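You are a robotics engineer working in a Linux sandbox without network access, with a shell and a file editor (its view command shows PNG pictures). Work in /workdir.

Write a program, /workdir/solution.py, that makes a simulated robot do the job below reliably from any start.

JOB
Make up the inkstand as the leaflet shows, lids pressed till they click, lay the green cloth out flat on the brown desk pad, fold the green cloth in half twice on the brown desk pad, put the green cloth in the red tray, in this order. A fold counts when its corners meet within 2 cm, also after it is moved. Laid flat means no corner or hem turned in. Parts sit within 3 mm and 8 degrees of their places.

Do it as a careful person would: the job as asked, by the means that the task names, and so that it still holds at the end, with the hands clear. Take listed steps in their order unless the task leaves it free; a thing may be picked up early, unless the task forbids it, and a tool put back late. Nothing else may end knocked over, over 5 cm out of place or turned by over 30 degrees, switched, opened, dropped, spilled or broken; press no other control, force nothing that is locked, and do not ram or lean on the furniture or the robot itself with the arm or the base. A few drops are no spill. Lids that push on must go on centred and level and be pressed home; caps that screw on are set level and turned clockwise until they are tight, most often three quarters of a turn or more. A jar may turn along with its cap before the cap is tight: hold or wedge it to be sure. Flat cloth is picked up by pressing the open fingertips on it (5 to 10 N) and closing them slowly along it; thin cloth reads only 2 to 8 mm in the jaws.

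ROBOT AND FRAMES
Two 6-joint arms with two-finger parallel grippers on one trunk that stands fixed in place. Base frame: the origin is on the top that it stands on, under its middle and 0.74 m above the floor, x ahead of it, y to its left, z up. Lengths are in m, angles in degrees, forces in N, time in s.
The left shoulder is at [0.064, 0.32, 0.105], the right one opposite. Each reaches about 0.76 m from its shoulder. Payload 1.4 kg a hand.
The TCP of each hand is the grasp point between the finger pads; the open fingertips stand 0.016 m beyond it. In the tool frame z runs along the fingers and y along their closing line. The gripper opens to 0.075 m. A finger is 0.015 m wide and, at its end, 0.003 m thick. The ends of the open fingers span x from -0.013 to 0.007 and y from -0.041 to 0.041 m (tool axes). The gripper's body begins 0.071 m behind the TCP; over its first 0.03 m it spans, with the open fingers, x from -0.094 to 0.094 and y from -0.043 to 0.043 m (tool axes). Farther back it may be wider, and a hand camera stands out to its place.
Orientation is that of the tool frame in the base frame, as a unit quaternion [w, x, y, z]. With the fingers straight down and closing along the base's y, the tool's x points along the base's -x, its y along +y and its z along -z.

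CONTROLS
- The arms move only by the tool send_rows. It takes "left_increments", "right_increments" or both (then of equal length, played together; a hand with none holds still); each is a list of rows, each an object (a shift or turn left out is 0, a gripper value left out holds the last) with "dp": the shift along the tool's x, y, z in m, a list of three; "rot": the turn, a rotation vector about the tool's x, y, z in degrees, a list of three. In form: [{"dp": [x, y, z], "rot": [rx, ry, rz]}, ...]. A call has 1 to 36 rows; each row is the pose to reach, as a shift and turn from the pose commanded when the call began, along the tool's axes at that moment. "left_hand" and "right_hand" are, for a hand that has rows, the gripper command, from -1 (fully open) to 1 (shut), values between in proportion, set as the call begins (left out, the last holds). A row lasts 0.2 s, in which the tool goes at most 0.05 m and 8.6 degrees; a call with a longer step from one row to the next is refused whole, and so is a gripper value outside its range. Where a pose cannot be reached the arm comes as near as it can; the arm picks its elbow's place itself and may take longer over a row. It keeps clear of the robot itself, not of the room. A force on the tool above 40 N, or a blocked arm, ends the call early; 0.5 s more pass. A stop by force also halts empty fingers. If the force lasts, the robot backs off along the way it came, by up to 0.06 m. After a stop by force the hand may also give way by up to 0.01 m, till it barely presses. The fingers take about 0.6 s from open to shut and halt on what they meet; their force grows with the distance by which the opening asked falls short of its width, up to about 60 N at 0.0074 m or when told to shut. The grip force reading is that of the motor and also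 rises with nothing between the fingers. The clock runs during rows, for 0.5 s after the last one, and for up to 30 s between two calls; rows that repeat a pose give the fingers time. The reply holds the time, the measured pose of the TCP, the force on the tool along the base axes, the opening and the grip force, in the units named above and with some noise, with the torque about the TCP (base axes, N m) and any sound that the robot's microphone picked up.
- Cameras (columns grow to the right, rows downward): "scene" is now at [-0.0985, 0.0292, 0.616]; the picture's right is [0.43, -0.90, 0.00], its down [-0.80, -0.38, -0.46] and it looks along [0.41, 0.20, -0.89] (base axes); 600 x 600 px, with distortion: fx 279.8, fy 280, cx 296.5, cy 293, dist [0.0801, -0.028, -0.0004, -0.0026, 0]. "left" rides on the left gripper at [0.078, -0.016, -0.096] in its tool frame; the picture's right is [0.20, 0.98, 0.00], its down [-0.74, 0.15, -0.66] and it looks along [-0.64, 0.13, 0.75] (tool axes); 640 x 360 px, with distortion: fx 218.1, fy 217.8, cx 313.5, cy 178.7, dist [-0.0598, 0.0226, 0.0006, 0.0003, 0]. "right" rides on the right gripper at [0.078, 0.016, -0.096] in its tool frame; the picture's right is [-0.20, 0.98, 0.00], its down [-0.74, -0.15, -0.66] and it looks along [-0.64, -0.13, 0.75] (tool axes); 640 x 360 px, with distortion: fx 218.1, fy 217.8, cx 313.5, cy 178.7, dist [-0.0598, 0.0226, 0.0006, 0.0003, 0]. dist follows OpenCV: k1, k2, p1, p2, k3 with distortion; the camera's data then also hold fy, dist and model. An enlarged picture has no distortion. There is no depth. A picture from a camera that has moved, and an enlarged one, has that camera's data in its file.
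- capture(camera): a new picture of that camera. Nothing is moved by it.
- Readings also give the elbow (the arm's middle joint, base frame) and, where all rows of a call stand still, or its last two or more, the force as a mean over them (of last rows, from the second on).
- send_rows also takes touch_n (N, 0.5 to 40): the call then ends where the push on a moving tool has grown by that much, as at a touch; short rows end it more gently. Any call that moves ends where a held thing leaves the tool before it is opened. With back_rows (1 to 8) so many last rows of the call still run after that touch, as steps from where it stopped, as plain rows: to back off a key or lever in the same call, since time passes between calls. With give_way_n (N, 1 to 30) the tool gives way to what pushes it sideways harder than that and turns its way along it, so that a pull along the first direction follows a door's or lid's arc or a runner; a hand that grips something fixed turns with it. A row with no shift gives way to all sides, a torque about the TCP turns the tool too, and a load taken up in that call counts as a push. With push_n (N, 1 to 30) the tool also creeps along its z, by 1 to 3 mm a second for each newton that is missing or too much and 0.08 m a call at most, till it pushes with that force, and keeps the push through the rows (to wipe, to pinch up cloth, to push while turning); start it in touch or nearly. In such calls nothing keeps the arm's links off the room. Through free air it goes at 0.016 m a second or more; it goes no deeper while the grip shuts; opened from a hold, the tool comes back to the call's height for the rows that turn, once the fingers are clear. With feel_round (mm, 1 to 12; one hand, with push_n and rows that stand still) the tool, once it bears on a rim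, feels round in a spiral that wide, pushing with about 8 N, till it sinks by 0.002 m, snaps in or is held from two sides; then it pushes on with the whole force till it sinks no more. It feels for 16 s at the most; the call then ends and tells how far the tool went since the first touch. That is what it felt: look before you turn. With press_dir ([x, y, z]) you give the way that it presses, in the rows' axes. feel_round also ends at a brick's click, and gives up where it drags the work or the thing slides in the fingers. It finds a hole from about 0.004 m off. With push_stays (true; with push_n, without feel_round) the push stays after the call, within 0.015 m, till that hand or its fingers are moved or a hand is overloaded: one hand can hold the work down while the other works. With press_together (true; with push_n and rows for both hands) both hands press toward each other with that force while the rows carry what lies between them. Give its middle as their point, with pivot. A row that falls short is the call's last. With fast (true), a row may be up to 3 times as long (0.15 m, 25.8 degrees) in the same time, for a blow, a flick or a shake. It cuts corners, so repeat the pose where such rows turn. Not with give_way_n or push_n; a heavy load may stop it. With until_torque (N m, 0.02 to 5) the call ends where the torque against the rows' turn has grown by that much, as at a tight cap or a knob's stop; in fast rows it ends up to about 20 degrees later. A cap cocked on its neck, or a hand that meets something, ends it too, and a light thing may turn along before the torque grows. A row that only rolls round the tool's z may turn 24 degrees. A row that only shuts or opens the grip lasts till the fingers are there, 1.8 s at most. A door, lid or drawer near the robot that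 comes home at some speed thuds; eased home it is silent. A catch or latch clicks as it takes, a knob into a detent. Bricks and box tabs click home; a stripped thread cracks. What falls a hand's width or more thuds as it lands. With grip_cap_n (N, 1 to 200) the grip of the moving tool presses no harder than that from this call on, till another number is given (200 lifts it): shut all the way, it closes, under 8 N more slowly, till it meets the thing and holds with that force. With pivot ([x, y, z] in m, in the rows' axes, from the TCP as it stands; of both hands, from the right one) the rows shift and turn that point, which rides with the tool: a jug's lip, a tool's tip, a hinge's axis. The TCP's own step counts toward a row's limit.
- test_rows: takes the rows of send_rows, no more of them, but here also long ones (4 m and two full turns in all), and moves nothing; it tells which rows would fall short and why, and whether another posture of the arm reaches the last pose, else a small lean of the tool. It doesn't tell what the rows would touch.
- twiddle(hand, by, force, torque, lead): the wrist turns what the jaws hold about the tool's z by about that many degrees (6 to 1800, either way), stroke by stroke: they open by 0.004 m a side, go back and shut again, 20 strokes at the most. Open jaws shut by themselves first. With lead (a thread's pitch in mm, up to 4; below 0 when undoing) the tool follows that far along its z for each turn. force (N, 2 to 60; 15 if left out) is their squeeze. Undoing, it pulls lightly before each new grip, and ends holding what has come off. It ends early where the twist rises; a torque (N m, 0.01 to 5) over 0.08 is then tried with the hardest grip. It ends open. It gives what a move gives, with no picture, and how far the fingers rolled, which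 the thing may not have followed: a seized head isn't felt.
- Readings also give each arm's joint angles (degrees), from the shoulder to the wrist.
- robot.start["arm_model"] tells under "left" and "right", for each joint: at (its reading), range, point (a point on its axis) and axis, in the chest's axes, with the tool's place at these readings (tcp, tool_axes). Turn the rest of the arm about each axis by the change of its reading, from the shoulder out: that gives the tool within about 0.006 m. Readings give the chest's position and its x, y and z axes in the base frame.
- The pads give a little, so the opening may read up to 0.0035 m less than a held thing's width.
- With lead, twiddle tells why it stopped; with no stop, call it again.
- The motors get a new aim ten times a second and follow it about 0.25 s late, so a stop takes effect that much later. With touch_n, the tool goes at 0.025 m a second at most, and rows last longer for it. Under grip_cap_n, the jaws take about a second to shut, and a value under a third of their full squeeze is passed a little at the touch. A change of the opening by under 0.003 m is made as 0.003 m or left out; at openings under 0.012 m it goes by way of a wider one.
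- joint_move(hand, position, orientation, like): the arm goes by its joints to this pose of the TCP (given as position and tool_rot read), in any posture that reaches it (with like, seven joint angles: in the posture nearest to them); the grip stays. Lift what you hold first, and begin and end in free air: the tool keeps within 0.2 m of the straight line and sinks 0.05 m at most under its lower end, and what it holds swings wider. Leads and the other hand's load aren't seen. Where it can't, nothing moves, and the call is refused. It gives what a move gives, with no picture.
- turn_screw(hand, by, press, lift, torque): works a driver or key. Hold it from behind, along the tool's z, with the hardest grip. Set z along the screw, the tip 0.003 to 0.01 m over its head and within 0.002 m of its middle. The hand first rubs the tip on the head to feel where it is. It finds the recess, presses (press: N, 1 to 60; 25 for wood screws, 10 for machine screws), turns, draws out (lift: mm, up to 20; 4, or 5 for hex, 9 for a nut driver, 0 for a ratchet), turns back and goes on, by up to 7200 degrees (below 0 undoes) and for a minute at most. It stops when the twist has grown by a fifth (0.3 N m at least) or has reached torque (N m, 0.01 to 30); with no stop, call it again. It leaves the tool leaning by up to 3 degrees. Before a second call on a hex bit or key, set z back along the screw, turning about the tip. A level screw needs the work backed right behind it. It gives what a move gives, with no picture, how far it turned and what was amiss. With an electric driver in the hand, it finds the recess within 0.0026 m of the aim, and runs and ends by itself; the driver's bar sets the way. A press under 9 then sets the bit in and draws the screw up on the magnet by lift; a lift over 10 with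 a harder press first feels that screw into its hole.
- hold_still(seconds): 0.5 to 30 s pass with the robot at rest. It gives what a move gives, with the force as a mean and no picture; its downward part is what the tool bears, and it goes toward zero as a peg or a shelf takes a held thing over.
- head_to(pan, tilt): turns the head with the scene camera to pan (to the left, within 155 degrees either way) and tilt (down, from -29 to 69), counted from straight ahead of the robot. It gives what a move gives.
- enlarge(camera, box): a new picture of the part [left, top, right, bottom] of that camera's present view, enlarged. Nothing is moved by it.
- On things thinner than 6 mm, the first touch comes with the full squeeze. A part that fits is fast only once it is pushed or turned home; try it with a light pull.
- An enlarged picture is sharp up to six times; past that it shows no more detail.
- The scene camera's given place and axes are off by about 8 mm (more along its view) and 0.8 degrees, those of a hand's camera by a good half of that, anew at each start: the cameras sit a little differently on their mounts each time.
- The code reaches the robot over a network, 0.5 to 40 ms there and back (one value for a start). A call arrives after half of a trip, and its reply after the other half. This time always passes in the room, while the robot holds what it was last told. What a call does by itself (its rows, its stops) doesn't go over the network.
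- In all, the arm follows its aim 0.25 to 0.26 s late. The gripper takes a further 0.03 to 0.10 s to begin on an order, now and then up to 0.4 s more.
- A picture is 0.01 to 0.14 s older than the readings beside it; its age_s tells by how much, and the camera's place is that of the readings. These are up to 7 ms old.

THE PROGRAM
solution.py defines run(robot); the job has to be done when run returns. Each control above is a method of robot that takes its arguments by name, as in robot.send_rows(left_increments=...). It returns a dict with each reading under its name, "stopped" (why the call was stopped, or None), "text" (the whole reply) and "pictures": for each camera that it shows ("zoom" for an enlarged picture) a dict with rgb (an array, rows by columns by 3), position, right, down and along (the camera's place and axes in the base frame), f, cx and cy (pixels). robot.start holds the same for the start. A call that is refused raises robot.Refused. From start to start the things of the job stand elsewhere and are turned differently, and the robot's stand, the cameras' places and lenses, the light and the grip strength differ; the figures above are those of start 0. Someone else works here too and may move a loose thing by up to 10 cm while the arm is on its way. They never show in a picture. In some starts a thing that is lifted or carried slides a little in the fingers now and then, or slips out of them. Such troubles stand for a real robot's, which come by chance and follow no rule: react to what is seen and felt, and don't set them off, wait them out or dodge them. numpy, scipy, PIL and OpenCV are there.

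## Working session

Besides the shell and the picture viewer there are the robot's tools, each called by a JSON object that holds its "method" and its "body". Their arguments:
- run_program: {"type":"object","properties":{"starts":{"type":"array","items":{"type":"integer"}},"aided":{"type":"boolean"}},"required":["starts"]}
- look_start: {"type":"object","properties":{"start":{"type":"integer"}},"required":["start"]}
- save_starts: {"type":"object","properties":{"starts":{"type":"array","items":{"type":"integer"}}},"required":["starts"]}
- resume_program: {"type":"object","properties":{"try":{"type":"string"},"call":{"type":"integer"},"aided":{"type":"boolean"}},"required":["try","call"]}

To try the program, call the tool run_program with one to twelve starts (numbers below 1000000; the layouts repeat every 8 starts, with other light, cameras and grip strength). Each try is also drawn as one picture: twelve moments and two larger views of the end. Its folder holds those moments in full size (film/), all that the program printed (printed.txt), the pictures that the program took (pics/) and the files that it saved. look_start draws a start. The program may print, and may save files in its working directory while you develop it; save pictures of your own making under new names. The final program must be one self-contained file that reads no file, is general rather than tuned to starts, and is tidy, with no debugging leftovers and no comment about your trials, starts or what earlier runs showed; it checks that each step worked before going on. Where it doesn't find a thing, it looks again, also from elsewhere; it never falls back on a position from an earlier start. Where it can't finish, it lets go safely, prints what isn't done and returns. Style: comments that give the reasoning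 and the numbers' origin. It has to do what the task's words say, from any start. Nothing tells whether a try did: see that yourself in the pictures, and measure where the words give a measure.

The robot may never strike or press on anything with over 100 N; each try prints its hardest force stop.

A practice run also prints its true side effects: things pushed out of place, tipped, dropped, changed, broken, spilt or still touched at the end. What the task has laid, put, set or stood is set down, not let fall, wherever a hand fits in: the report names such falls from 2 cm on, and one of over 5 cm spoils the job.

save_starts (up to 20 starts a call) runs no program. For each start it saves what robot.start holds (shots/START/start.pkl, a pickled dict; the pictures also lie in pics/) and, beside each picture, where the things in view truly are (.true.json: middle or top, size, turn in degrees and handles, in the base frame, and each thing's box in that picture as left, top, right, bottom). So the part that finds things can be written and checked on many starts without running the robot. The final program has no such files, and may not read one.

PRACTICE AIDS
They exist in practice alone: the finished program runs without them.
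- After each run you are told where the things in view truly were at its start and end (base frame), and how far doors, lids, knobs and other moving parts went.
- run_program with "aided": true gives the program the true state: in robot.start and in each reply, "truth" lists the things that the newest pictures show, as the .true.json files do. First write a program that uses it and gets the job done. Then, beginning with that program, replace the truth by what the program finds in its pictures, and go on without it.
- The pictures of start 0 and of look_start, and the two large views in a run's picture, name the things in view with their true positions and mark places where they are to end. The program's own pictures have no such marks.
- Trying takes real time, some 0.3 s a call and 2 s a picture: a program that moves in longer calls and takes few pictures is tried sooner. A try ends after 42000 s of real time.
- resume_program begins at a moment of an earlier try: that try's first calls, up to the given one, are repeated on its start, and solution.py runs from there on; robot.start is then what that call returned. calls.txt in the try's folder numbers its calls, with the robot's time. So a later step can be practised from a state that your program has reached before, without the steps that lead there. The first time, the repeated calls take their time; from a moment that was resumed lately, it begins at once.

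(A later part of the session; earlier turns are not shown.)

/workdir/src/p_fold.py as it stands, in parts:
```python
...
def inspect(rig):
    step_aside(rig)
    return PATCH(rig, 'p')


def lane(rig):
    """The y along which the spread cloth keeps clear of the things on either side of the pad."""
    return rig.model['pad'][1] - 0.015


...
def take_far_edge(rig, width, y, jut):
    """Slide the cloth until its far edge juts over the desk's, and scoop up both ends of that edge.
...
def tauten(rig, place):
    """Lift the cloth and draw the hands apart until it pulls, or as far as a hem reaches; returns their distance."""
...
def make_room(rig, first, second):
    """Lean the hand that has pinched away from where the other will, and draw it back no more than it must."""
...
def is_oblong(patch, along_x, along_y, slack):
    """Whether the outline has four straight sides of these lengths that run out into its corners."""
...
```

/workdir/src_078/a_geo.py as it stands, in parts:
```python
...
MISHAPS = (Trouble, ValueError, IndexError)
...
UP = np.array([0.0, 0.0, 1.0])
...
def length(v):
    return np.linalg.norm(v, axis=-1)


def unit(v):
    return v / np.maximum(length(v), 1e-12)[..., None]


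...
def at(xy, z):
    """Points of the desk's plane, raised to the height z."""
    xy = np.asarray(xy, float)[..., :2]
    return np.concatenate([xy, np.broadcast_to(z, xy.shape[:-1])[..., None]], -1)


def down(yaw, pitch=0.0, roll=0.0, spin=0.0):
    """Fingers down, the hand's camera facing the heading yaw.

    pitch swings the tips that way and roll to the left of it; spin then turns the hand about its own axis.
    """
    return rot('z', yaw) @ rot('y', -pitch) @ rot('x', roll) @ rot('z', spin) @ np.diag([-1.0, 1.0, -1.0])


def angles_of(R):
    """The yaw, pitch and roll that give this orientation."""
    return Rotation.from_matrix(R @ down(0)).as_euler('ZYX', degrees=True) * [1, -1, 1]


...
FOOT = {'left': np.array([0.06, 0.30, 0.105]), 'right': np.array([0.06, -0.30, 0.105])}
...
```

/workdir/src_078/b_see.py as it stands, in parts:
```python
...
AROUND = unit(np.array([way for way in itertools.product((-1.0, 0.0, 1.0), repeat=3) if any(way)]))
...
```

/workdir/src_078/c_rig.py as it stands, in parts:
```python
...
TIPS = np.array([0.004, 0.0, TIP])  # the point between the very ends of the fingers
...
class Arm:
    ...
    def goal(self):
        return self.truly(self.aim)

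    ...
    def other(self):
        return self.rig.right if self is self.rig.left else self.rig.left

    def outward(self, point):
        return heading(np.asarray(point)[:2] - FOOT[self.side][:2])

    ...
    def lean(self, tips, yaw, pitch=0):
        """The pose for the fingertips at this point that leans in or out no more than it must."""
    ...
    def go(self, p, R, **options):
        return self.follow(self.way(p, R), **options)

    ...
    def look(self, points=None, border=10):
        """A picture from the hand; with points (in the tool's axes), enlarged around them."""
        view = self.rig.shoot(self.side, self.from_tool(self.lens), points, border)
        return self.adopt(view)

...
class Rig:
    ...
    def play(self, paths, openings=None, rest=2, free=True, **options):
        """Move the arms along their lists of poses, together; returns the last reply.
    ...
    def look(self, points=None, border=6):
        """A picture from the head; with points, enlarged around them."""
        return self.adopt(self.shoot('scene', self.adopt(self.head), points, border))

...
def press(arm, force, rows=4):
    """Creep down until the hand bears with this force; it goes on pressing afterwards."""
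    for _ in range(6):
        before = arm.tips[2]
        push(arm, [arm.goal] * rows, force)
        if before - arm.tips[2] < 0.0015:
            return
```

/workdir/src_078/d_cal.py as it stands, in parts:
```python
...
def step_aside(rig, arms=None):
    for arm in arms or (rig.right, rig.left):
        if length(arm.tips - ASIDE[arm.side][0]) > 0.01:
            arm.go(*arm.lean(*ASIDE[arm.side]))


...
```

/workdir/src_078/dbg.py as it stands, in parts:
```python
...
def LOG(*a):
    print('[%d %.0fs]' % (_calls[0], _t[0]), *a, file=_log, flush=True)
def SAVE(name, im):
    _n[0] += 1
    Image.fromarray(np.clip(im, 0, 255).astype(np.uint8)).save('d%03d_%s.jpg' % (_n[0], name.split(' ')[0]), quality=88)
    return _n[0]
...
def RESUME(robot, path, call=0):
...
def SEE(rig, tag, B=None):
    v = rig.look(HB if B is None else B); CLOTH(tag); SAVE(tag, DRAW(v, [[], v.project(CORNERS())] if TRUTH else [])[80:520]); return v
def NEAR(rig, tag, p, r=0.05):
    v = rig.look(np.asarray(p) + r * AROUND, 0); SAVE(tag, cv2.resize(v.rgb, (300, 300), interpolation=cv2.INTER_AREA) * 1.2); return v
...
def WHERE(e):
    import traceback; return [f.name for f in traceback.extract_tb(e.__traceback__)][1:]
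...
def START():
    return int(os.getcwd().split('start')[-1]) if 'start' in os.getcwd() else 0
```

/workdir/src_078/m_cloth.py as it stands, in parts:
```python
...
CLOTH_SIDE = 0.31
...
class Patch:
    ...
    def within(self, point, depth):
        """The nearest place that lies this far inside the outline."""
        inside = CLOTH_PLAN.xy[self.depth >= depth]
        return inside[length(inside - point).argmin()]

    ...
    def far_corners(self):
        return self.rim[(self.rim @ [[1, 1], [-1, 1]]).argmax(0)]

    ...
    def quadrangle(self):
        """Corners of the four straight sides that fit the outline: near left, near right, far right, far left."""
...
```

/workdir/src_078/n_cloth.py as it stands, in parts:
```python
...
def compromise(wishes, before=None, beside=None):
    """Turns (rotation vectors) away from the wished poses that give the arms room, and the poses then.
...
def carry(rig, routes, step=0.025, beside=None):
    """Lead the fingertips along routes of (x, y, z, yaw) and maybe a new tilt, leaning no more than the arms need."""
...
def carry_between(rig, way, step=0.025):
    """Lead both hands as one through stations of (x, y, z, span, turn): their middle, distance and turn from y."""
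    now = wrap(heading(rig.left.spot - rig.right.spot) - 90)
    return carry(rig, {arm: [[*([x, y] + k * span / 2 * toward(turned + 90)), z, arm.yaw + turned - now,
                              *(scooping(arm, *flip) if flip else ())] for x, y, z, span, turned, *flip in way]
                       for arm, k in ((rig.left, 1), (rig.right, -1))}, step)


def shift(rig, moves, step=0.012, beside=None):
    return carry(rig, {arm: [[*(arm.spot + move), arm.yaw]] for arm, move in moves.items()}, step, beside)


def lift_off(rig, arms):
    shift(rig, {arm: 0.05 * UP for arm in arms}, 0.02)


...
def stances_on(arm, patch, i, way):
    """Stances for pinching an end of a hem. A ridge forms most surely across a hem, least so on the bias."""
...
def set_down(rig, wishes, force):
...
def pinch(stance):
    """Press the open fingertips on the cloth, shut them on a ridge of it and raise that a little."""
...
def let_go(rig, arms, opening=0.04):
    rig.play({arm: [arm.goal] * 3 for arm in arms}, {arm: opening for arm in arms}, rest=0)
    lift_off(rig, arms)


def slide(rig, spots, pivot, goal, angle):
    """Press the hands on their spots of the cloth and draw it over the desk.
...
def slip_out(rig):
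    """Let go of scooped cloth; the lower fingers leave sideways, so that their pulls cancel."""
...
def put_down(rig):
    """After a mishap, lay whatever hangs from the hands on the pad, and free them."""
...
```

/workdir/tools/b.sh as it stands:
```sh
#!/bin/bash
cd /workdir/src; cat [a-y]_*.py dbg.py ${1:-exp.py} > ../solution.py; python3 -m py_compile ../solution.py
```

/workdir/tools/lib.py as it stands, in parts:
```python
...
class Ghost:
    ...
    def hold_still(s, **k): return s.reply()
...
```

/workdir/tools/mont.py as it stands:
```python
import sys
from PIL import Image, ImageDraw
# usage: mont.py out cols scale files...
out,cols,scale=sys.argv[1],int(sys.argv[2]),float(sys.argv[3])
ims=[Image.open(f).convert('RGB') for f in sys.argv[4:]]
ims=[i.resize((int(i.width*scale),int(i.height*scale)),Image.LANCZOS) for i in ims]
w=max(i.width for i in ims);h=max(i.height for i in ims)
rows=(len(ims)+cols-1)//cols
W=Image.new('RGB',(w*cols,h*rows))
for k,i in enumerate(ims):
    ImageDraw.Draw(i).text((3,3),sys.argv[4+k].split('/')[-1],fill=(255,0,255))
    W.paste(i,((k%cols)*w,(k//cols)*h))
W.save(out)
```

View /workdir/pics/m.png

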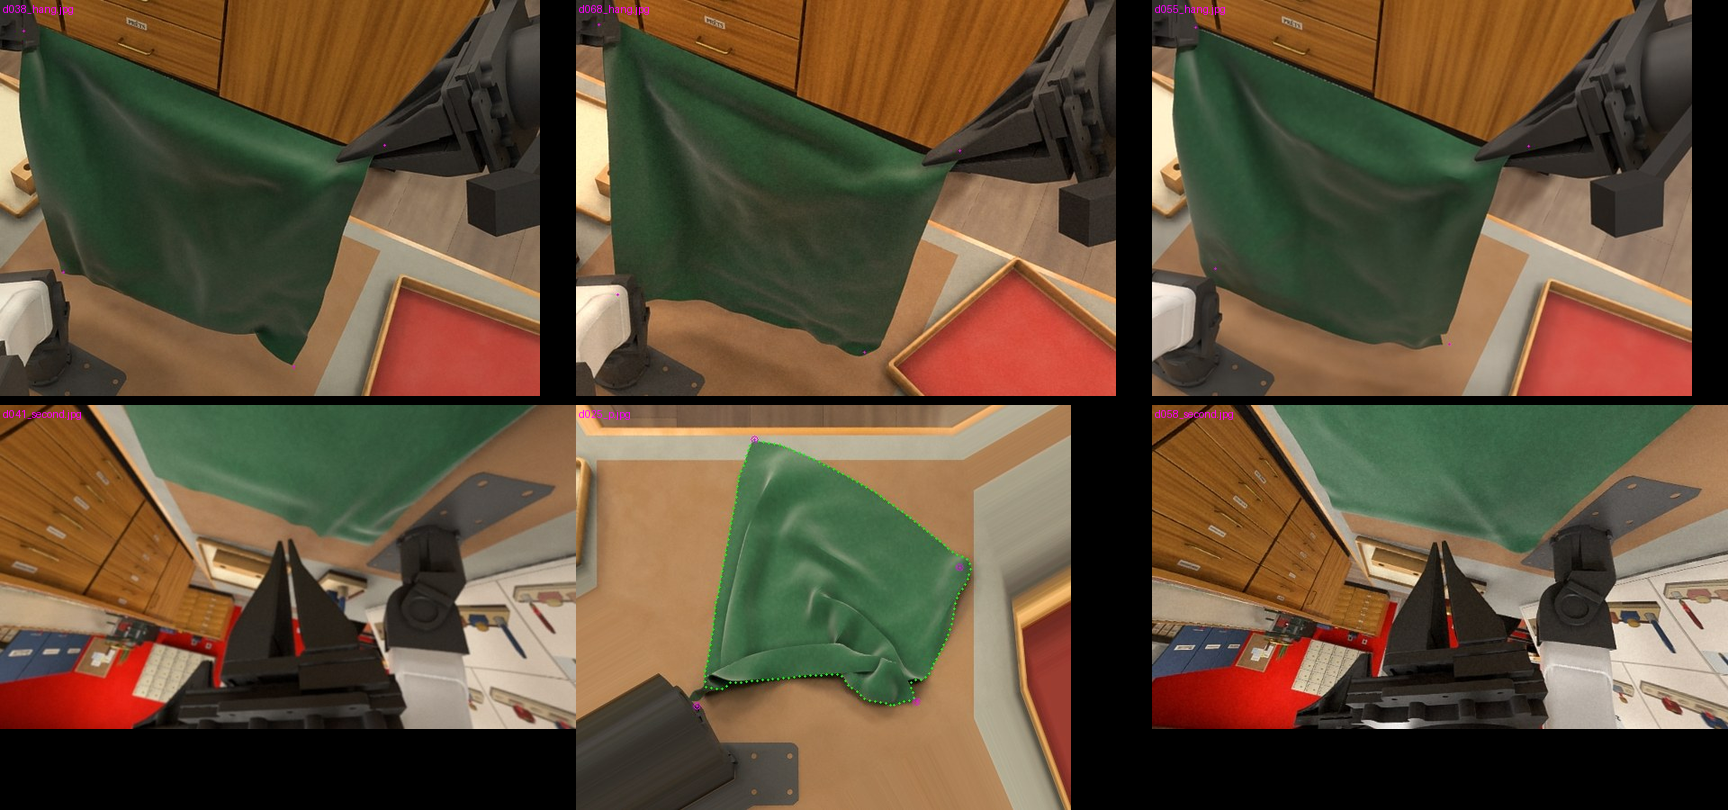

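```bash
cd /workdir && cat src/a_geo.py | sed -n 1,140p; grep -n "def step_aside" -A22 src/d_cal.py
```

```text
import contextlib
import copy
import functools
import itertools
import re

import cv2
import numpy as np
from scipy import ndimage
from scipy.spatial.distance import cdist
from scipy.spatial.transform import Rotation


class Trouble(Exception):
    """A step has not gone as it should."""


# A picture that lacks what is looked for leaves an empty selection, on which numpy raises the other two.
MISHAPS = (Trouble, ValueError, IndexError)


# ---------------------------------------------------------------- geometry

UP = np.array([0.0, 0.0, 1.0])


def rot(axis, degrees):
    c, s = np.cos(np.radians(degrees)), np.sin(np.radians(degrees))
    if axis == 'x':
        return np.array([[1, 0, 0], [0, c, -s], [0, s, c]])
    if axis == 'y':
        return np.array([[c, 0, s], [0, 1, 0], [-s, 0, c]])
    return np.array([[c, -s, 0], [s, c, 0], [0, 0, 1]])


def turn(vector):
    return Rotation.from_rotvec(np.array(vector, float), degrees=True).as_matrix()


def turn_of(R):
    return Rotation.from_matrix(R).as_rotvec(degrees=True)


def wrap(angle, period=360.0):
    return (angle + period / 2) % period - period / 2


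def length(v):
    return np.linalg.norm(v, axis=-1)


def unit(v):
    return v / np.maximum(length(v), 1e-12)[..., None]


def heading(v):
    return float(np.degrees(np.arctan2(v[1], v[0])))


def toward(degrees):
    return np.array([np.cos(np.radians(degrees)), np.sin(np.radians(degrees))])


def at(xy, z):
    """Points of the desk's plane, raised to the height z."""
    xy = np.asarray(xy, float)[..., :2]
    return np.concatenate([xy, np.broadcast_to(z, xy.shape[:-1])[..., None]], -1)


def down(yaw, pitch=0.0, roll=0.0, spin=0.0):
    """Fingers down, the hand's camera facing the heading yaw.

    pitch swings the tips that way and roll to the left of it; spin then turns the hand about its own axis.
    """
    return rot('z', yaw) @ rot('y', -pitch) @ rot('x', roll) @ rot('z', spin) @ np.diag([-1.0, 1.0, -1.0])


def angles_of(R):
    """The yaw, pitch and roll that give this orientation."""
    return Rotation.from_matrix(R @ down(0)).as_euler('ZYX', degrees=True) * [1, -1, 1]


def pose_of(where):
    """The pose (p, R) of a place, which is (x, y, yaw) and may go on with z and tilts about x and y."""
    x, y, yaw, z, *tilts = np.r_[where, 0, 0, 0][:6]
    return np.array([x, y, z]), turn([*tilts, 0]) @ rot('z', yaw)


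def placed(points, where):
    """Points given in a thing's own axes, for the thing standing at this place."""
    p, R = pose_of(where)
    return np.asarray(points, float) @ R.T + p


# -------------------------------------------------------------- kinematics

# Link sizes and ranges as robot.start['arm_model'] gives them; its third joint does not move.
FOOT = {'left': np.array([0.06, 0.30, 0.105]), 'right': np.array([0.06, -0.30, 0.105])}
SHOULDER_OUT, UPPER_ARM, FOREARM, WRIST = 0.02, 0.264, np.array([0.245, 0.0, 0.06]), 0.074
TCP_FROM_WRIST = np.array([0.044, 0.0, 0.1663])
RANGES = np.array([[-148, 173], [-88, 118], [2, 175], [-88, 88], [2, 178], [-118, 118]], float)
ELBOW_STRAIGHT = np.degrees(np.arctan2(FOREARM[2], FOREARM[0]))
MIRROR = {'left': -1.0, 'right': 1.0}


def link_poses(side, q):
    """Poses (p, R) of the foot, upper arm, forearm, wrist and TCP at the joint angles q."""
    m, poses = MIRROR[side], [(FOOT[side], np.eye(3))]
    R = rot('z', m * q[0])
    p = FOOT[side] + R[:, 0] * SHOULDER_OUT
    for angle, link in ((q[1], [0, 0, UPPER_ARM]), (q[2] - 90, FOREARM), (q[3], [WRIST, 0, 0])):
        R = R @ rot('y', angle)
        poses.append((p, R))
        p = p + R @ link
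    R = R @ rot('z', m * (90 - q[4])) @ rot('x', m * q[5]) @ rot('y', 90)
    return poses + [(p + R @ TCP_FROM_WRIST, R)]


def forward(side, q):
    return link_poses(side, q)[-1]


def inverse(side, p, R):
    """Joint angles (elbow up) for a pose of the TCP; too far out, the arm is just stretched."""
    m = MIRROR[side]
    wrist = p - R @ TCP_FROM_WRIST - FOOT[side]
    azimuth = heading(wrist)
    R = rot('z', -azimuth) @ R
    swing = np.degrees(np.arcsin(np.clip(R[1, 2], -1, 1)))
    pitch = wrap(heading([R[0, 2], -R[2, 2]]) - 90) + 90
    out = length(wrist[:2]) - SHOULDER_OUT - WRIST * np.cos(np.radians(pitch))
    up = wrist[2] + WRIST * np.sin(np.radians(pitch))
    span, fore = np.hypot(out, up), length(FOREARM)
    bend = np.arccos(np.clip((span ** 2 - UPPER_ARM ** 2 - fore ** 2) / (2 * UPPER_ARM * fore), -1, 1))
    lift = np.arccos(np.clip((span ** 2 + UPPER_ARM ** 2 - fore ** 2) / (2 * UPPER_ARM * span), -1, 1))
    shoulder, elbow = np.degrees(np.arctan2(out, up) - lift), np.degrees(bend) + ELBOW_STRAIGHT
    roll = heading(((rot('y', pitch) @ rot('z', swing)).T @ R[:, 1])[1:])
    return np.array([m * azimuth, shoulder, elbow, pitch - shoulder - elbow + 90, 90 - m * swing, m * roll])


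150:def step_aside(rig, arms=None):
151-    for arm in arms or (rig.right, rig.left):
152-        if length(arm.tips - ASIDE[arm.side][0]) > 0.01:
153-            arm.go(*arm.lean(*ASIDE[arm.side]))
154-
155-
156-def beside_pad(rig, height):
157-    """Balls that fill the front of the desk to the left of the pad, where the parts tray stands."""
158-    plan = Plan((0.04, PAD_SIDE / 2 + 0.035), (0.21, 0.50), 0.04)
159-    spots = placed(at(plan.xy.reshape(-1, 2), height - 0.035), rig.model['pad'])
160-    return np.c_[spots, np.full(len(spots), 0.035)]
161-
162-
163-def calibrate_arm(arm, heap):
164-    """Show the hand its fingertips over bare spots of the pad, and then the pad from many sides."""
165-    pad = arm.rig.model['pad']
166-    spots = [placed([x, -MIRROR[arm.side] * y, 0.035], pad) for y in (0.11, 0.15, 0.05) for x in (0.14, 0.07, 0.0)]
167-    for spot in sorted(spots, key=lambda spot: -min(length(heap.rim - spot[:2]).min(), 0.08))[:3]:
168-        arm.go(*arm.lean(spot, arm.outward(spot)))
169-        if learn_fingertips(arm):
170-            break
171-        LOG('no fingertips')
172-    else:
```

```bash
cd /workdir && cat > src/exp_wipe.txt <<'EOF'
def stroke(rig, arm, hold, start, end, force=5):
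    spots = {arm.other: hold, arm: start}
    for each, spot in spots.items():
        each.yaw, each.tilt, each.opening = each.outward(spot), (0, 0, 0), 0.004
    for spot in (end, start):
        spots[arm] = spot
        for each, (_, R) in zip(spots, compromise({each: (at(p, 0), down(each.yaw, *each.tilt)) for each, p in spots.items()})[1]):
            each.yaw, *each.tilt = *angles_of(R), 0
    set_down(rig, {each: (at(spot, 0.04), down(each.yaw, *each.tilt)) for each, spot in spots.items()}, force)
    press(arm.other, 16)
    carry(rig, {arm: [[*end, arm.spot[2], arm.yaw]]}, 0.005)
    LOG('stroke', arm.force, (arm.read[0] - arm.aim[0]) * 1000, arm.other.force)
    lift_off(rig, spots)

def main(robot):
    call = {33: 360, 26: 674}[START()]
    rig, _ = RESUME(robot, '/workdir/runs/078_start%d/mark_spread%d.pkl' % (START(), call))
    for k in range(5):
        patch = inspect(rig); q = patch.quadrangle(); is_oblong(patch, CLOTH_SIDE, CLOTH_SIDE, 0.011)
        c, u, v = q[1], unit(q[0] - q[1]), unit(q[2] - q[1])
        NEAR(rig, 'near', at(c + 0.02 * (u + v), 0), 0.05)
        if k == 0:
            rig.right.go(*rig.right.lean(at(c + [-0.01, -0.04], 0.04), 70)); SAVE('close', rig.right.look(TIPS + [0, 0, 0.05] + 0.06 * AROUND).rgb); step_aside(rig)
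        if k == 4: break
        tip = patch.rim[length(patch.rim - (c - 0.05 * (u + v))).argmin()]
        if k == 0: hold, start, end = c + 0.16 * (u + v), c + 0.05 * (u + v), c - 0.012 * (u + v)
        elif k == 2: hold, start, end = c + 0.24 * v + 0.04 * u, patch.within(c + 0.06 * v, 0.008), c - 0.015 * v + 0.006 * u
        else: hold, start, end = c + 0.18 * u + 0.04 * v, patch.within(c + 0.06 * u, 0.008), c - 0.015 * u + 0.006 * v
        try: stroke(rig, rig.right, hold, start, end, 5 if k < 3 else 9)
        except MISHAPS as t: LOG('TROUBLE', t, WHERE(t)); put_down(rig)
EOF
tools/b.sh exp_wipe.txt; ls runs/078_start33/mark_spread360.pkl runs/078_start26/mark_spread674.pkl
```

```text
runs/078_start26/mark_spread674.pkl
runs/078_start33/mark_spread360.pkl
```

{"method": "resume_program", "body": {"try": "078_start33", "call": 360, "aided": true}}

```text
start 33: the program ran to its end; ended at 696 s after 53 calls; force stops 0; side effects: signing cloth is still touched; picture: runs/080_start33/film.png
truly, at the start (base frame, m): inkstand base middle [0.113, 0.559, 0.015], turned 86.0 degrees; inkwell middle [0.294, 0.633, 0.027], turned 88.0 degrees; pen socket middle [0.374, 0.513, 0.022], turned 83.0 degrees; desk pen middle [0.346, 0.465, 0.066], turned 83.0 degrees; inkwell middle [0.366, 0.624, 0.027], turned 79.0 degrees; pen socket middle [0.26, 0.527, 0.022], turned 83.0 degrees; desk pen middle [0.275, 0.474, 0.066], turned 83.0 degrees; sand shaker middle [0.317, 0.52, 0.028], turned 83.0 degrees; inkwell lid middle [0.358, 0.564, 0.015], turned 83.0 degrees; inkwell lid middle [0.287, 0.573, 0.015], turned 83.0 degrees; green cloth middle [0.185, 0.217, 0.025], its own corners [[0.276, 0.157, 0.006], [0.256, 0.236, 0.001],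 [0.128, 0.3, 0.001], [0.152, 0.144, 0.001]], 18% lying open; brown desk pad top [0.2, 0.215, 0.0], turned 90.0 degrees; red tray inside top [0.264, -0.156, 0.005], turned 95.0 degrees; red tray middle [0.264, -0.156, 0.011], turned 95.0 degrees; inkstand parts tray middle [0.321, 0.554, 0.019], turned 83.0 degrees; inkstand leaflet middle [-0.153, 0.447, 0.133], turned 82.0 degrees
truly, at the end (base frame, m): inkstand base middle [0.113, 0.559, 0.015], turned 86.0 degrees; inkwell middle [0.109, 0.511, 0.034], turned 86.0 degrees; pen socket middle [0.12, 0.658, 0.029], turned 91.0 degrees; desk pen middle [0.106, 0.464, 0.079], turned 138.0 degrees; inkwell middle [0.117, 0.607, 0.034], turned 86.0 degrees; pen socket middle [0.106, 0.461, 0.029], turned 120.0 degrees; desk pen middle [0.121, 0.656, 0.079], turned 125.0 degrees; sand shaker middle [0.113, 0.559, 0.035], turned 90.0 degrees; inkwell lid middle [0.109, 0.511, 0.056], turned 169.0 degrees; inkwell lid middle [0.117, 0.607, 0.056], turned 153.0 degrees; green cloth middle [0.223, 0.165, 0.002], its own corners [[0.33, -0.01, 0.001], [0.4, 0.297, 0.001], [0.095, 0.319, 0.001], [0.04, 0.051, 0.013]], 89% lying open; brown desk pad top [0.2, 0.215, 0.0], turned 90.0 degrees; red tray inside top [0.264, -0.156, 0.005], turned 95.0 degrees; red tray middle [0.264, -0.156, 0.011], turned 95.0 degrees; inkstand parts tray middle [0.321, 0.554, 0.019], turned 83.0 degrees
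```

{"method": "resume_program", "body": {"try": "078_start26", "call": 674, "aided": true}}

```text
start 26: the program ran to its end; ended at 1241 s after 57 calls; force stops 0; side effects: signing cloth is still touched; picture: runs/081_start26/film.png
truly, at the start (base frame, m): inkstand base middle [0.108, 0.549, 0.015], turned 91.0 degrees; inkwell middle [0.267, 0.623, 0.027], turned 97.0 degrees; pen socket middle [0.364, 0.516, 0.022], turned 92.0 degrees; desk pen middle [0.344, 0.465, 0.066], turned 92.0 degrees; inkwell middle [0.339, 0.625, 0.027], turned 88.0 degrees; pen socket middle [0.249, 0.513, 0.022], turned 92.0 degrees; desk pen middle [0.272, 0.463, 0.066], turned 92.0 degrees; sand shaker middle [0.307, 0.515, 0.028], turned 92.0 degrees; inkwell lid middle [0.341, 0.565, 0.015], turned 92.0 degrees; inkwell lid middle [0.269, 0.563, 0.015], turned 92.0 degrees; green cloth middle [0.185, 0.217, 0.025], its own corners [[0.276, 0.157, 0.006], [0.256, 0.236, 0.001], [0.128, 0.3, 0.001], [0.152, 0.144, 0.001]], 18% lying open; brown desk pad top [0.2, 0.215, 0.0], turned 90.0 degrees; red tray inside top [0.275, -0.128, 0.005], turned 69.0 degrees; red tray middle [0.275, -0.128, 0.011], turned 69.0 degrees; inkstand leaflet middle [-0.145, 0.495, 0.133], turned 89.0 degrees; inkstand parts tray middle [0.306, 0.549, 0.019], turned 92.0 degrees
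truly, at the end (base frame, m): inkstand base middle [0.108, 0.549, 0.015], turned 91.0 degrees; inkwell middle [0.11, 0.5, 0.034], turned 91.0 degrees; pen socket middle [0.106, 0.648, 0.029], turned 91.0 degrees; desk pen middle [0.112, 0.451, 0.079], turned 151.0 degrees; inkwell middle [0.108, 0.596, 0.034], turned 91.0 degrees; pen socket middle [0.112, 0.451, 0.029], turned 113.0 degrees; desk pen middle [0.106, 0.645, 0.079], turned 137.0 degrees; sand shaker middle [0.109, 0.549, 0.035], turned 89.0 degrees; inkwell lid middle [0.108, 0.596, 0.056], turned 123.0 degrees; inkwell lid middle [0.11, 0.5, 0.056], turned 157.0 degrees; green cloth middle [0.193, 0.151, 0.004], its own corners [[0.096, 0.301, 0.001], [0.037, 0.028, 0.016], [0.304, -0.008, 0.003], [0.359, 0.291, 0.005]], 80% lying open; brown desk pad top [0.2, 0.215, 0.0], turned 90.0 degrees; red tray inside top [0.275, -0.128, 0.005], turned 69.0 degrees; inkstand parts tray middle [0.306, 0.549, 0.019], turned 92.0 degrees; red tray middle [0.275, -0.128, 0.011], turned 69.0 degrees
```

```bash
cd /workdir; grep -h -E "stroke|TROUBLE|oblong|>>" runs/080_start33/log.txt runs/081_start26/log.txt | cut -c1-200; python3 - <<'EOF'
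from PIL import Image
import glob
W=Image.new('RGB',(1650,1140))
for r,run in enumerate(('080_start33','081_start26')):
    for k,f in enumerate(sorted(glob.glob('runs/%s/d*_p.jpg'%run))): W.paste(Image.open(f).resize((330,270)),(k*330,r*570))
    for k,f in enumerate(sorted(glob.glob('runs/%s/d*_near.jpg'%run))): W.paste(Image.open(f),(k*330,r*570+270))
W.save('pics/m.png')
EOF
python3 tools/mont.py pics/m2.png 2 1.0 runs/080_start33/*close.jpg runs/081_start26/*close.jpg
```

```text
[363 600s] oblong off [  3. -12.   6. -30.] blunt [21.  9.  4.  3.] ragged 23 skew -1.2 [0.2682 0.1907]
[376 628s] stroke [ 6.4  5.5 11.9] [20.8807 28.283   2.7237] [-1.4 -2.8 11.9]
[381 636s] oblong off [-16. -33.   2.  -8.] blunt [25.  2.  5.  8.] ragged 18 skew -2.9 [0.2421 0.1709]
[383 641s] TROUBLE the right arm finds no clear way ['stroke', 'set_down', 'go', 'way']
[388 652s] oblong off [-16. -32.   2.  -8.] blunt [25.  2.  5.  8.] ragged 18 skew -2.8 [0.2419 0.1709]
[398 678s] stroke [ 9.1  1.4 12.9] [22.1817  3.9852  0.7467] [-1.   0.2 13.6]
[399 679s]    >> send_rows ['stopped in row 3 (right hand): the held thing left the tool; the commanded pose is now the measured one']
[399 679s] TROUBLE stopped in row 3 (right hand): the held thing left the tool; the commanded pose is now the measured one ['stroke', 'lift_off', 'shift', 'carry', 'travel', 'play']
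[407 692s] oblong off [-13. -18.  -7. -27.] blunt [19.  4.  9.  7.] ragged 18 skew -5.2 [0.2323 0.1701]
[408 692s] TROUBLE the arms have no room ['stroke', 'compromise']
[412 696s] oblong off [-13. -18.  -7. -27.] blunt [19.  4.  9.  7.] ragged 18 skew -5.2 [0.2323 0.1701]
[677 1138s] oblong off [ 4.  5.  7. -1.] blunt [49. 15.  2.  1.] ragged 35 skew -0.1 [0.2617 0.1979]
[691 1167s] stroke [ 7.5  6.3 13.8] [22.2055 28.3119 -1.1977] [-1.4 -1.8  9.7]
[696 1175s] oblong off [ -8.   1.  -1. -39.] blunt [10. 20.  2.  3.] ragged 16 skew -7.5 [0.2265 0.1599]
[705 1196s] stroke [-3.1  0.2  1.3] [ 0.2057  0.0879 -1.2316] [ 0.8 -0.3 12.8]
[710 1205s] oblong off [ -4.  -8.  -2. -45.] blunt [5. 9. 2. 3.] ragged 20 skew -7.9 [0.23   0.1571]
[720 1227s] stroke [7.6 3.  7.6] [11.2179  9.8846  0.2135] [-3.   0.2  8.8]
[725 1236s] oblong off [  3.  -8. -23. -70.] blunt [ 5. 35.  7.  4.] ragged 20 skew -12.6 [0.2051 0.1534]
[726 1236s] TROUBLE the arms have no room ['stroke', 'compromise']
[730 1240s] oblong off [  3.  -8. -23. -70.] blunt [ 5. 34.  7.  4.] ragged 20 skew -12.6 [0.2051 0.1534]
```

View /workdir/pics/m.png

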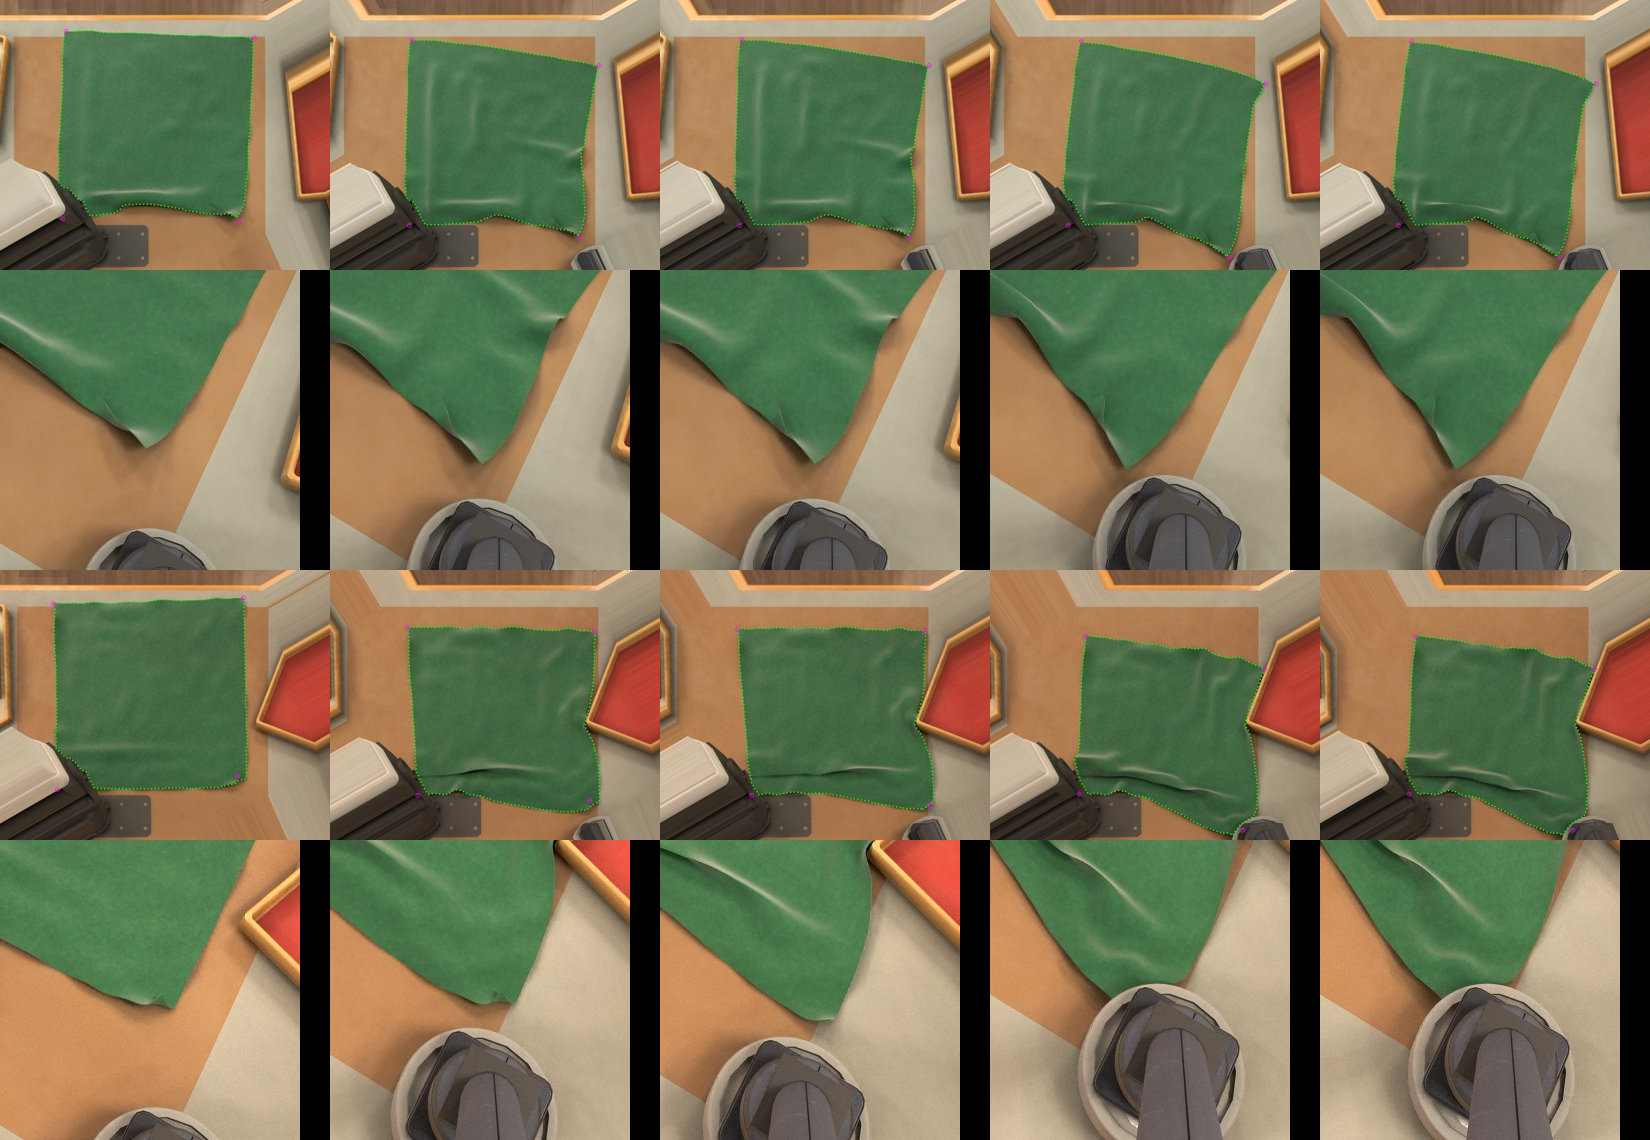

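View /workdir/pics/m2.png

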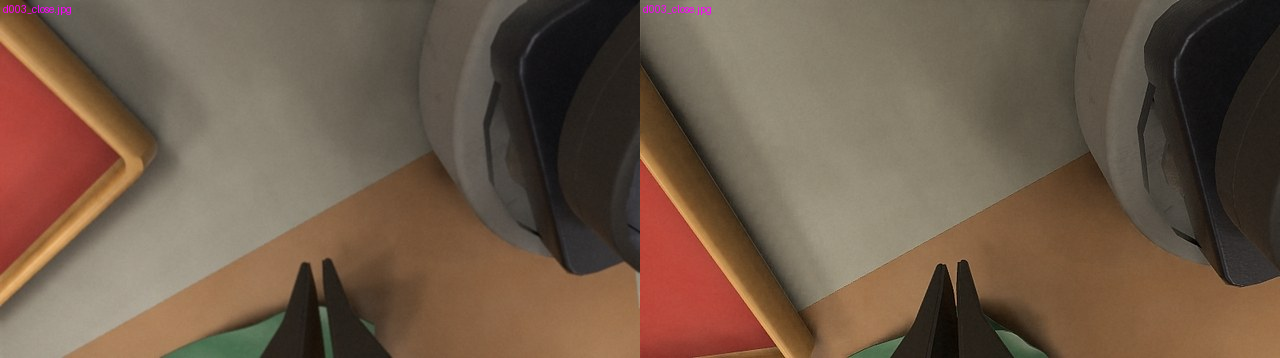

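```bash
cd /workdir && cat > src/exp_knot.txt <<'EOF'
def main(robot):
    call = {33: 360, 26: 674}[START()]
    rig, _ = RESUME(robot, '/workdir/runs/078_start%d/mark_spread%d.pkl' % (START(), call))
    patch = inspect(rig); ends = patch.far_corners()
    slide(rig, dict(zip(rig.arms, ends + [[-0.05, 0.02], [-0.05, -0.02]])), ends.mean(0), ends.mean(0) + [0.04, 0], 0)
    for k in range(4):
        patch = inspect(rig); q = patch.quadrangle(); is_oblong(patch, CLOTH_SIDE, CLOTH_SIDE, 0.011)
        c, u, v = q[1], unit(q[0] - q[1]), unit(q[2] - q[1])
        NEAR(rig, 'near', at(c + 0.02 * (u + v), 0), 0.05)
        if k == 3: break
        tip = patch.rim[length(patch.rim - (c - 0.05 * (u + v))).argmin()]
        try:
            spots = {rig.right: patch.within(tip, 0.006), rig.left: patch.within(c + 0.17 * u + 0.04 * v, 0.02)}
            for each, spot in spots.items():
                each.yaw, each.tilt, each.opening = each.outward(spot), (0, 0, 0), 0.004
            for each, (_, R) in zip(spots, compromise({each: (at(p, 0), down(each.yaw, *each.tilt)) for each, p in spots.items()})[1]):
                each.yaw, *each.tilt = *angles_of(R), 0
            set_down(rig, {each: (at(spot, 0.04), down(each.yaw, *each.tilt)) for each, spot in spots.items()}, 8 + 6 * k)
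            d = unit(rig.left.spot - rig.right.spot) * [1, 1, 0]
            shift(rig, {rig.right: -0.035 * d, rig.left: 0.035 * d}, 0.004)
            LOG('stroke', [(a.force, (a.read[0] - a.aim[0]) * 1000) for a in rig.arms]); NEAR(rig, 'pulled', at(c + 0.02 * (u + v), 0), 0.07)
            shift(rig, {rig.right: 0.02 * d + 0.003 * UP, rig.left: -0.02 * d + 0.003 * UP}, 0.004)
            lift_off(rig, spots)
        except MISHAPS as t: LOG('TROUBLE', t, WHERE(t)); put_down(rig)
EOF
tools/b.sh exp_knot.txt; cat > tools/grid.py <<'EOF'
"""grid.py tags run...: one row of pictures per tag and run"""
from PIL import Image
import glob, sys
rows = [sorted(glob.glob('/workdir/runs/%s/d*_%s.jpg' % (run, tag))) for run in sys.argv[2:] for tag in sys.argv[1].split(',')]
rows = [[Image.open(f) for f in r] for r in rows if r]; H = 270
rows = [[i.resize((i.width * H // i.height, H)) for i in r] for r in rows]
W = Image.new('RGB', (max(sum(i.width for i in r) for r in rows), H * len(rows)))
for k, r in enumerate(rows):
    x = 0
    for i in r: W.paste(i, (x, k * H)); x += i.width
W.save('/workdir/pics/m.png'); print(W.size)
EOF
```

```text
(no output)
```

{"method": "resume_program", "body": {"try": "078_start33", "call": 360, "aided": true}}

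```text
start 33: the program ran to its end; ended at 713 s after 67 calls; force stops 0; side effects: none; picture: runs/082_start33/film.png
truly, at the start (base frame, m): inkstand base middle [0.113, 0.559, 0.015], turned 86.0 degrees; inkwell middle [0.294, 0.633, 0.027], turned 88.0 degrees; pen socket middle [0.374, 0.513, 0.022], turned 83.0 degrees; desk pen middle [0.346, 0.465, 0.066], turned 83.0 degrees; inkwell middle [0.366, 0.624, 0.027], turned 79.0 degrees; pen socket middle [0.26, 0.527, 0.022], turned 83.0 degrees; desk pen middle [0.275, 0.474, 0.066], turned 83.0 degrees; sand shaker middle [0.317, 0.52, 0.028], turned 83.0 degrees; inkwell lid middle [0.358, 0.564, 0.015], turned 83.0 degrees; inkwell lid middle [0.287, 0.573, 0.015], turned 83.0 degrees; green cloth middle [0.185, 0.217, 0.025], its own corners [[0.276, 0.157, 0.006], [0.256, 0.236, 0.001], [0.128, 0.3, 0.001], [0.152, 0.144, 0.001]], 18% lying open; brown desk pad top [0.2, 0.215, 0.0], turned 90.0 degrees; red tray inside top [0.264, -0.156, 0.005], turned 95.0 degrees; red tray middle [0.264, -0.156, 0.011], turned 95.0 degrees; inkstand parts tray middle [0.321, 0.554, 0.019], turned 83.0 degrees; inkstand leaflet middle [-0.153, 0.447, 0.133], turned 82.0 degrees
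truly, at the end (base frame, m): inkstand base middle [0.113, 0.559, 0.015], turned 86.0 degrees; inkwell middle [0.109, 0.511, 0.034], turned 86.0 degrees; pen socket middle [0.12, 0.658, 0.029], turned 91.0 degrees; desk pen middle [0.106, 0.464, 0.079], turned 138.0 degrees; inkwell middle [0.117, 0.607, 0.034], turned 86.0 degrees; pen socket middle [0.106, 0.461, 0.029], turned 120.0 degrees; desk pen middle [0.121, 0.656, 0.079], turned 125.0 degrees; sand shaker middle [0.113, 0.559, 0.035], turned 90.0 degrees; inkwell lid middle [0.109, 0.511, 0.056], turned 169.0 degrees; inkwell lid middle [0.117, 0.607, 0.056], turned 153.0 degrees; green cloth middle [0.25, 0.224, 0.003], its own corners [[0.363, 0.04, 0.001], [0.428, 0.348, 0.001], [0.114, 0.384, 0.001], [0.104, 0.101, 0.009]], 88% lying open; brown desk pad top [0.2, 0.215, 0.0], turned 90.0 degrees; red tray inside top [0.264, -0.156, 0.005], turned 95.0 degrees; red tray middle [0.264, -0.156, 0.011], turned 95.0 degrees; inkstand parts tray middle [0.321, 0.554, 0.019], turned 83.0 degrees
```

```bash
cd /workdir; grep -h -E "stroke|TROUBLE|oblong|>>|FAIL" runs/082_start33/log.txt | cut -c1-250; python3 tools/grid.py p,near,pulled 082_start33
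```

```text
[378 627s] oblong off [  0. -21.   9.   8.] blunt [23.  6.  5.  4.] ragged 17 skew 3.3 [0.2968 0.1909]
[387 644s] stroke [(array([1.4, 4.9, 2.7]), array([ 2.3672, 15.8101,  0.2892])), (array([-1.8, -0.6,  3.2]), array([-3.3163, -2.7427,  1.2466]))]
[394 655s] oblong off [-11. -14.   8.   1.] blunt [28.  2.  5.  3.] ragged 19 skew 2.8 [0.2872 0.2046]
[403 673s] stroke [(array([ 0.8,  5.9, 10.7]), array([ 4.5688, 27.8245,  1.8933])), (array([-3.3, -2.9,  6.1]), array([ -3.7858, -12.1023,   1.3538]))]
[410 684s] oblong off [-11. -27.   7.  -2.] blunt [33.  3.  3.  4.] ragged 23 skew 1.9 [0.2795 0.2095]
[419 702s] stroke [(array([ 1.3,  5.6, 14.3]), array([ 4.9497, 29.6046,  2.6582])), (array([-3.4, -5.9,  9.6]), array([ -7.8018, -17.324 ,   0.837 ]))]
[426 713s] oblong off [-22. -49.  10. -21.] blunt [35.  4.  4.  7.] ragged 26 skew 0.8 [0.2636 0.2216]
(1650, 810)
```

View /workdir/pics/m.png

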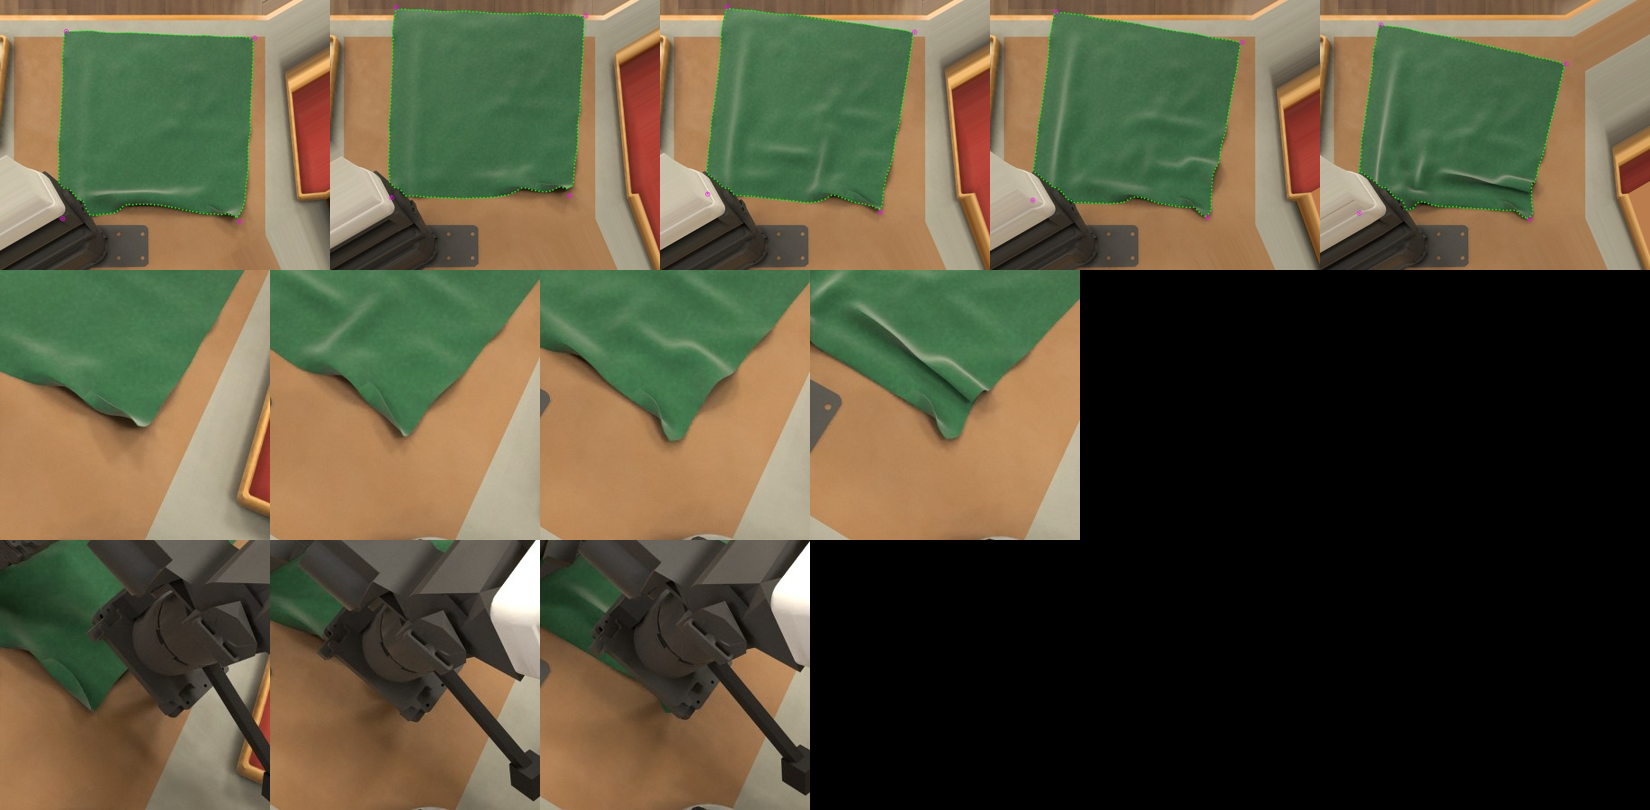

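```bash
cd /workdir && cat > src/exp_knot.txt <<'EOF'
def shake(rig, amp, n):
    paths = {arm: [(arm.goal[0] + k * np.array(amp), arm.goal[1]) for k in [1, -1] * n + [0]] for arm in rig.arms}
    rig.play(paths, free=False, fast=True)

def main(robot):
    call = {33: 360, 26: 674}[START()]
    rig, _ = RESUME(robot, '/workdir/runs/078_start%d/mark_spread%d.pkl' % (START(), call))
    y, near, far = lane(rig), FOOT['left'][0] + 0.14, rig.brink + 0.05
    span, _ = take_far_edge(rig, CLOTH_SIDE, y, 0.016)
    carry_between(rig, [(x, y, z, span, 0) for x, z in [(rig.brink - 0.02, 0.15), (0.35, 0.34)]])
    B = np.array([[0.35, 0.02, 0], [0.35, 0.14, 0.12], [0.3, 0.14, 0], [0.4, 0.02, 0.12]])
    rig.robot.hold_still(seconds=1.5); SEE(rig, 'hang', B)
    for amp in ([0.04, 0, 0], [0.07, 0, 0], [0, 0, 0.04], [0, 0.05, 0]):
        try: shake(rig, amp, 4)
        except Trouble as t: LOG('TROUBLE', t)
        SEE(rig, 'swing', B); rig.robot.hold_still(seconds=2); SEE(rig, 'hang', B)
    carry_between(rig, [(near, y, 0.325, span, 0)]); rig.robot.hold_still(seconds=1.5)
    way = [(near, 0.295), (near + 0.08, 0.262), (far - 0.025, 0.045), (far, 0.008)]
    carry_between(rig, [(x, y, z, span, 0) for x, z in way], step=0.015)
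    slip_out(rig)
    for k in range(3):
        patch = inspect(rig); q = patch.quadrangle(); is_oblong(patch, CLOTH_SIDE, CLOTH_SIDE, 0.011)
        c, u, v = q[1], unit(q[0] - q[1]), unit(q[2] - q[1])
        NEAR(rig, 'near', at(c + 0.02 * (u + v), 0), 0.05)
        if k == 2: break
        try:
            i, j = (patch.rim @ [[-1, -1], [-1, 1]]).argmax(0)
            right = stances_on(rig.right, patch, i, 1)[0]; left = min(stances_on(rig.left, patch, j + 20, 1), key=lambda s: s.cost)
            pinch(right); make_room(rig, right, left); pinch(left)
            span = tauten(rig, np.array([rig.brink - 0.06, y, 0.32]))
            for more in (0.03, 0.05, 0.07):
                carry_between(rig, [(rig.brink - 0.06, y, 0.32, span + more, 0)]); LOG('stroke', [(a.force, a.width) for a in rig.arms])
            NEAR(rig, 'pulled', rig.right.tips, 0.04)
            way = [(-0.06, 0.32), (0.035, 0.28), (0.04, 0.12), (-0.04, 0.04), (-0.20, 0.02)]
            carry_between(rig, [(rig.brink + x, y, z, span, 0) for x, z in way])
            let_go(rig, rig.arms)
        except MISHAPS as t: LOG('TROUBLE', t, WHERE(t)); put_down(rig)
EOF
tools/b.sh exp_knot.txt
```

```text
(no output)
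```

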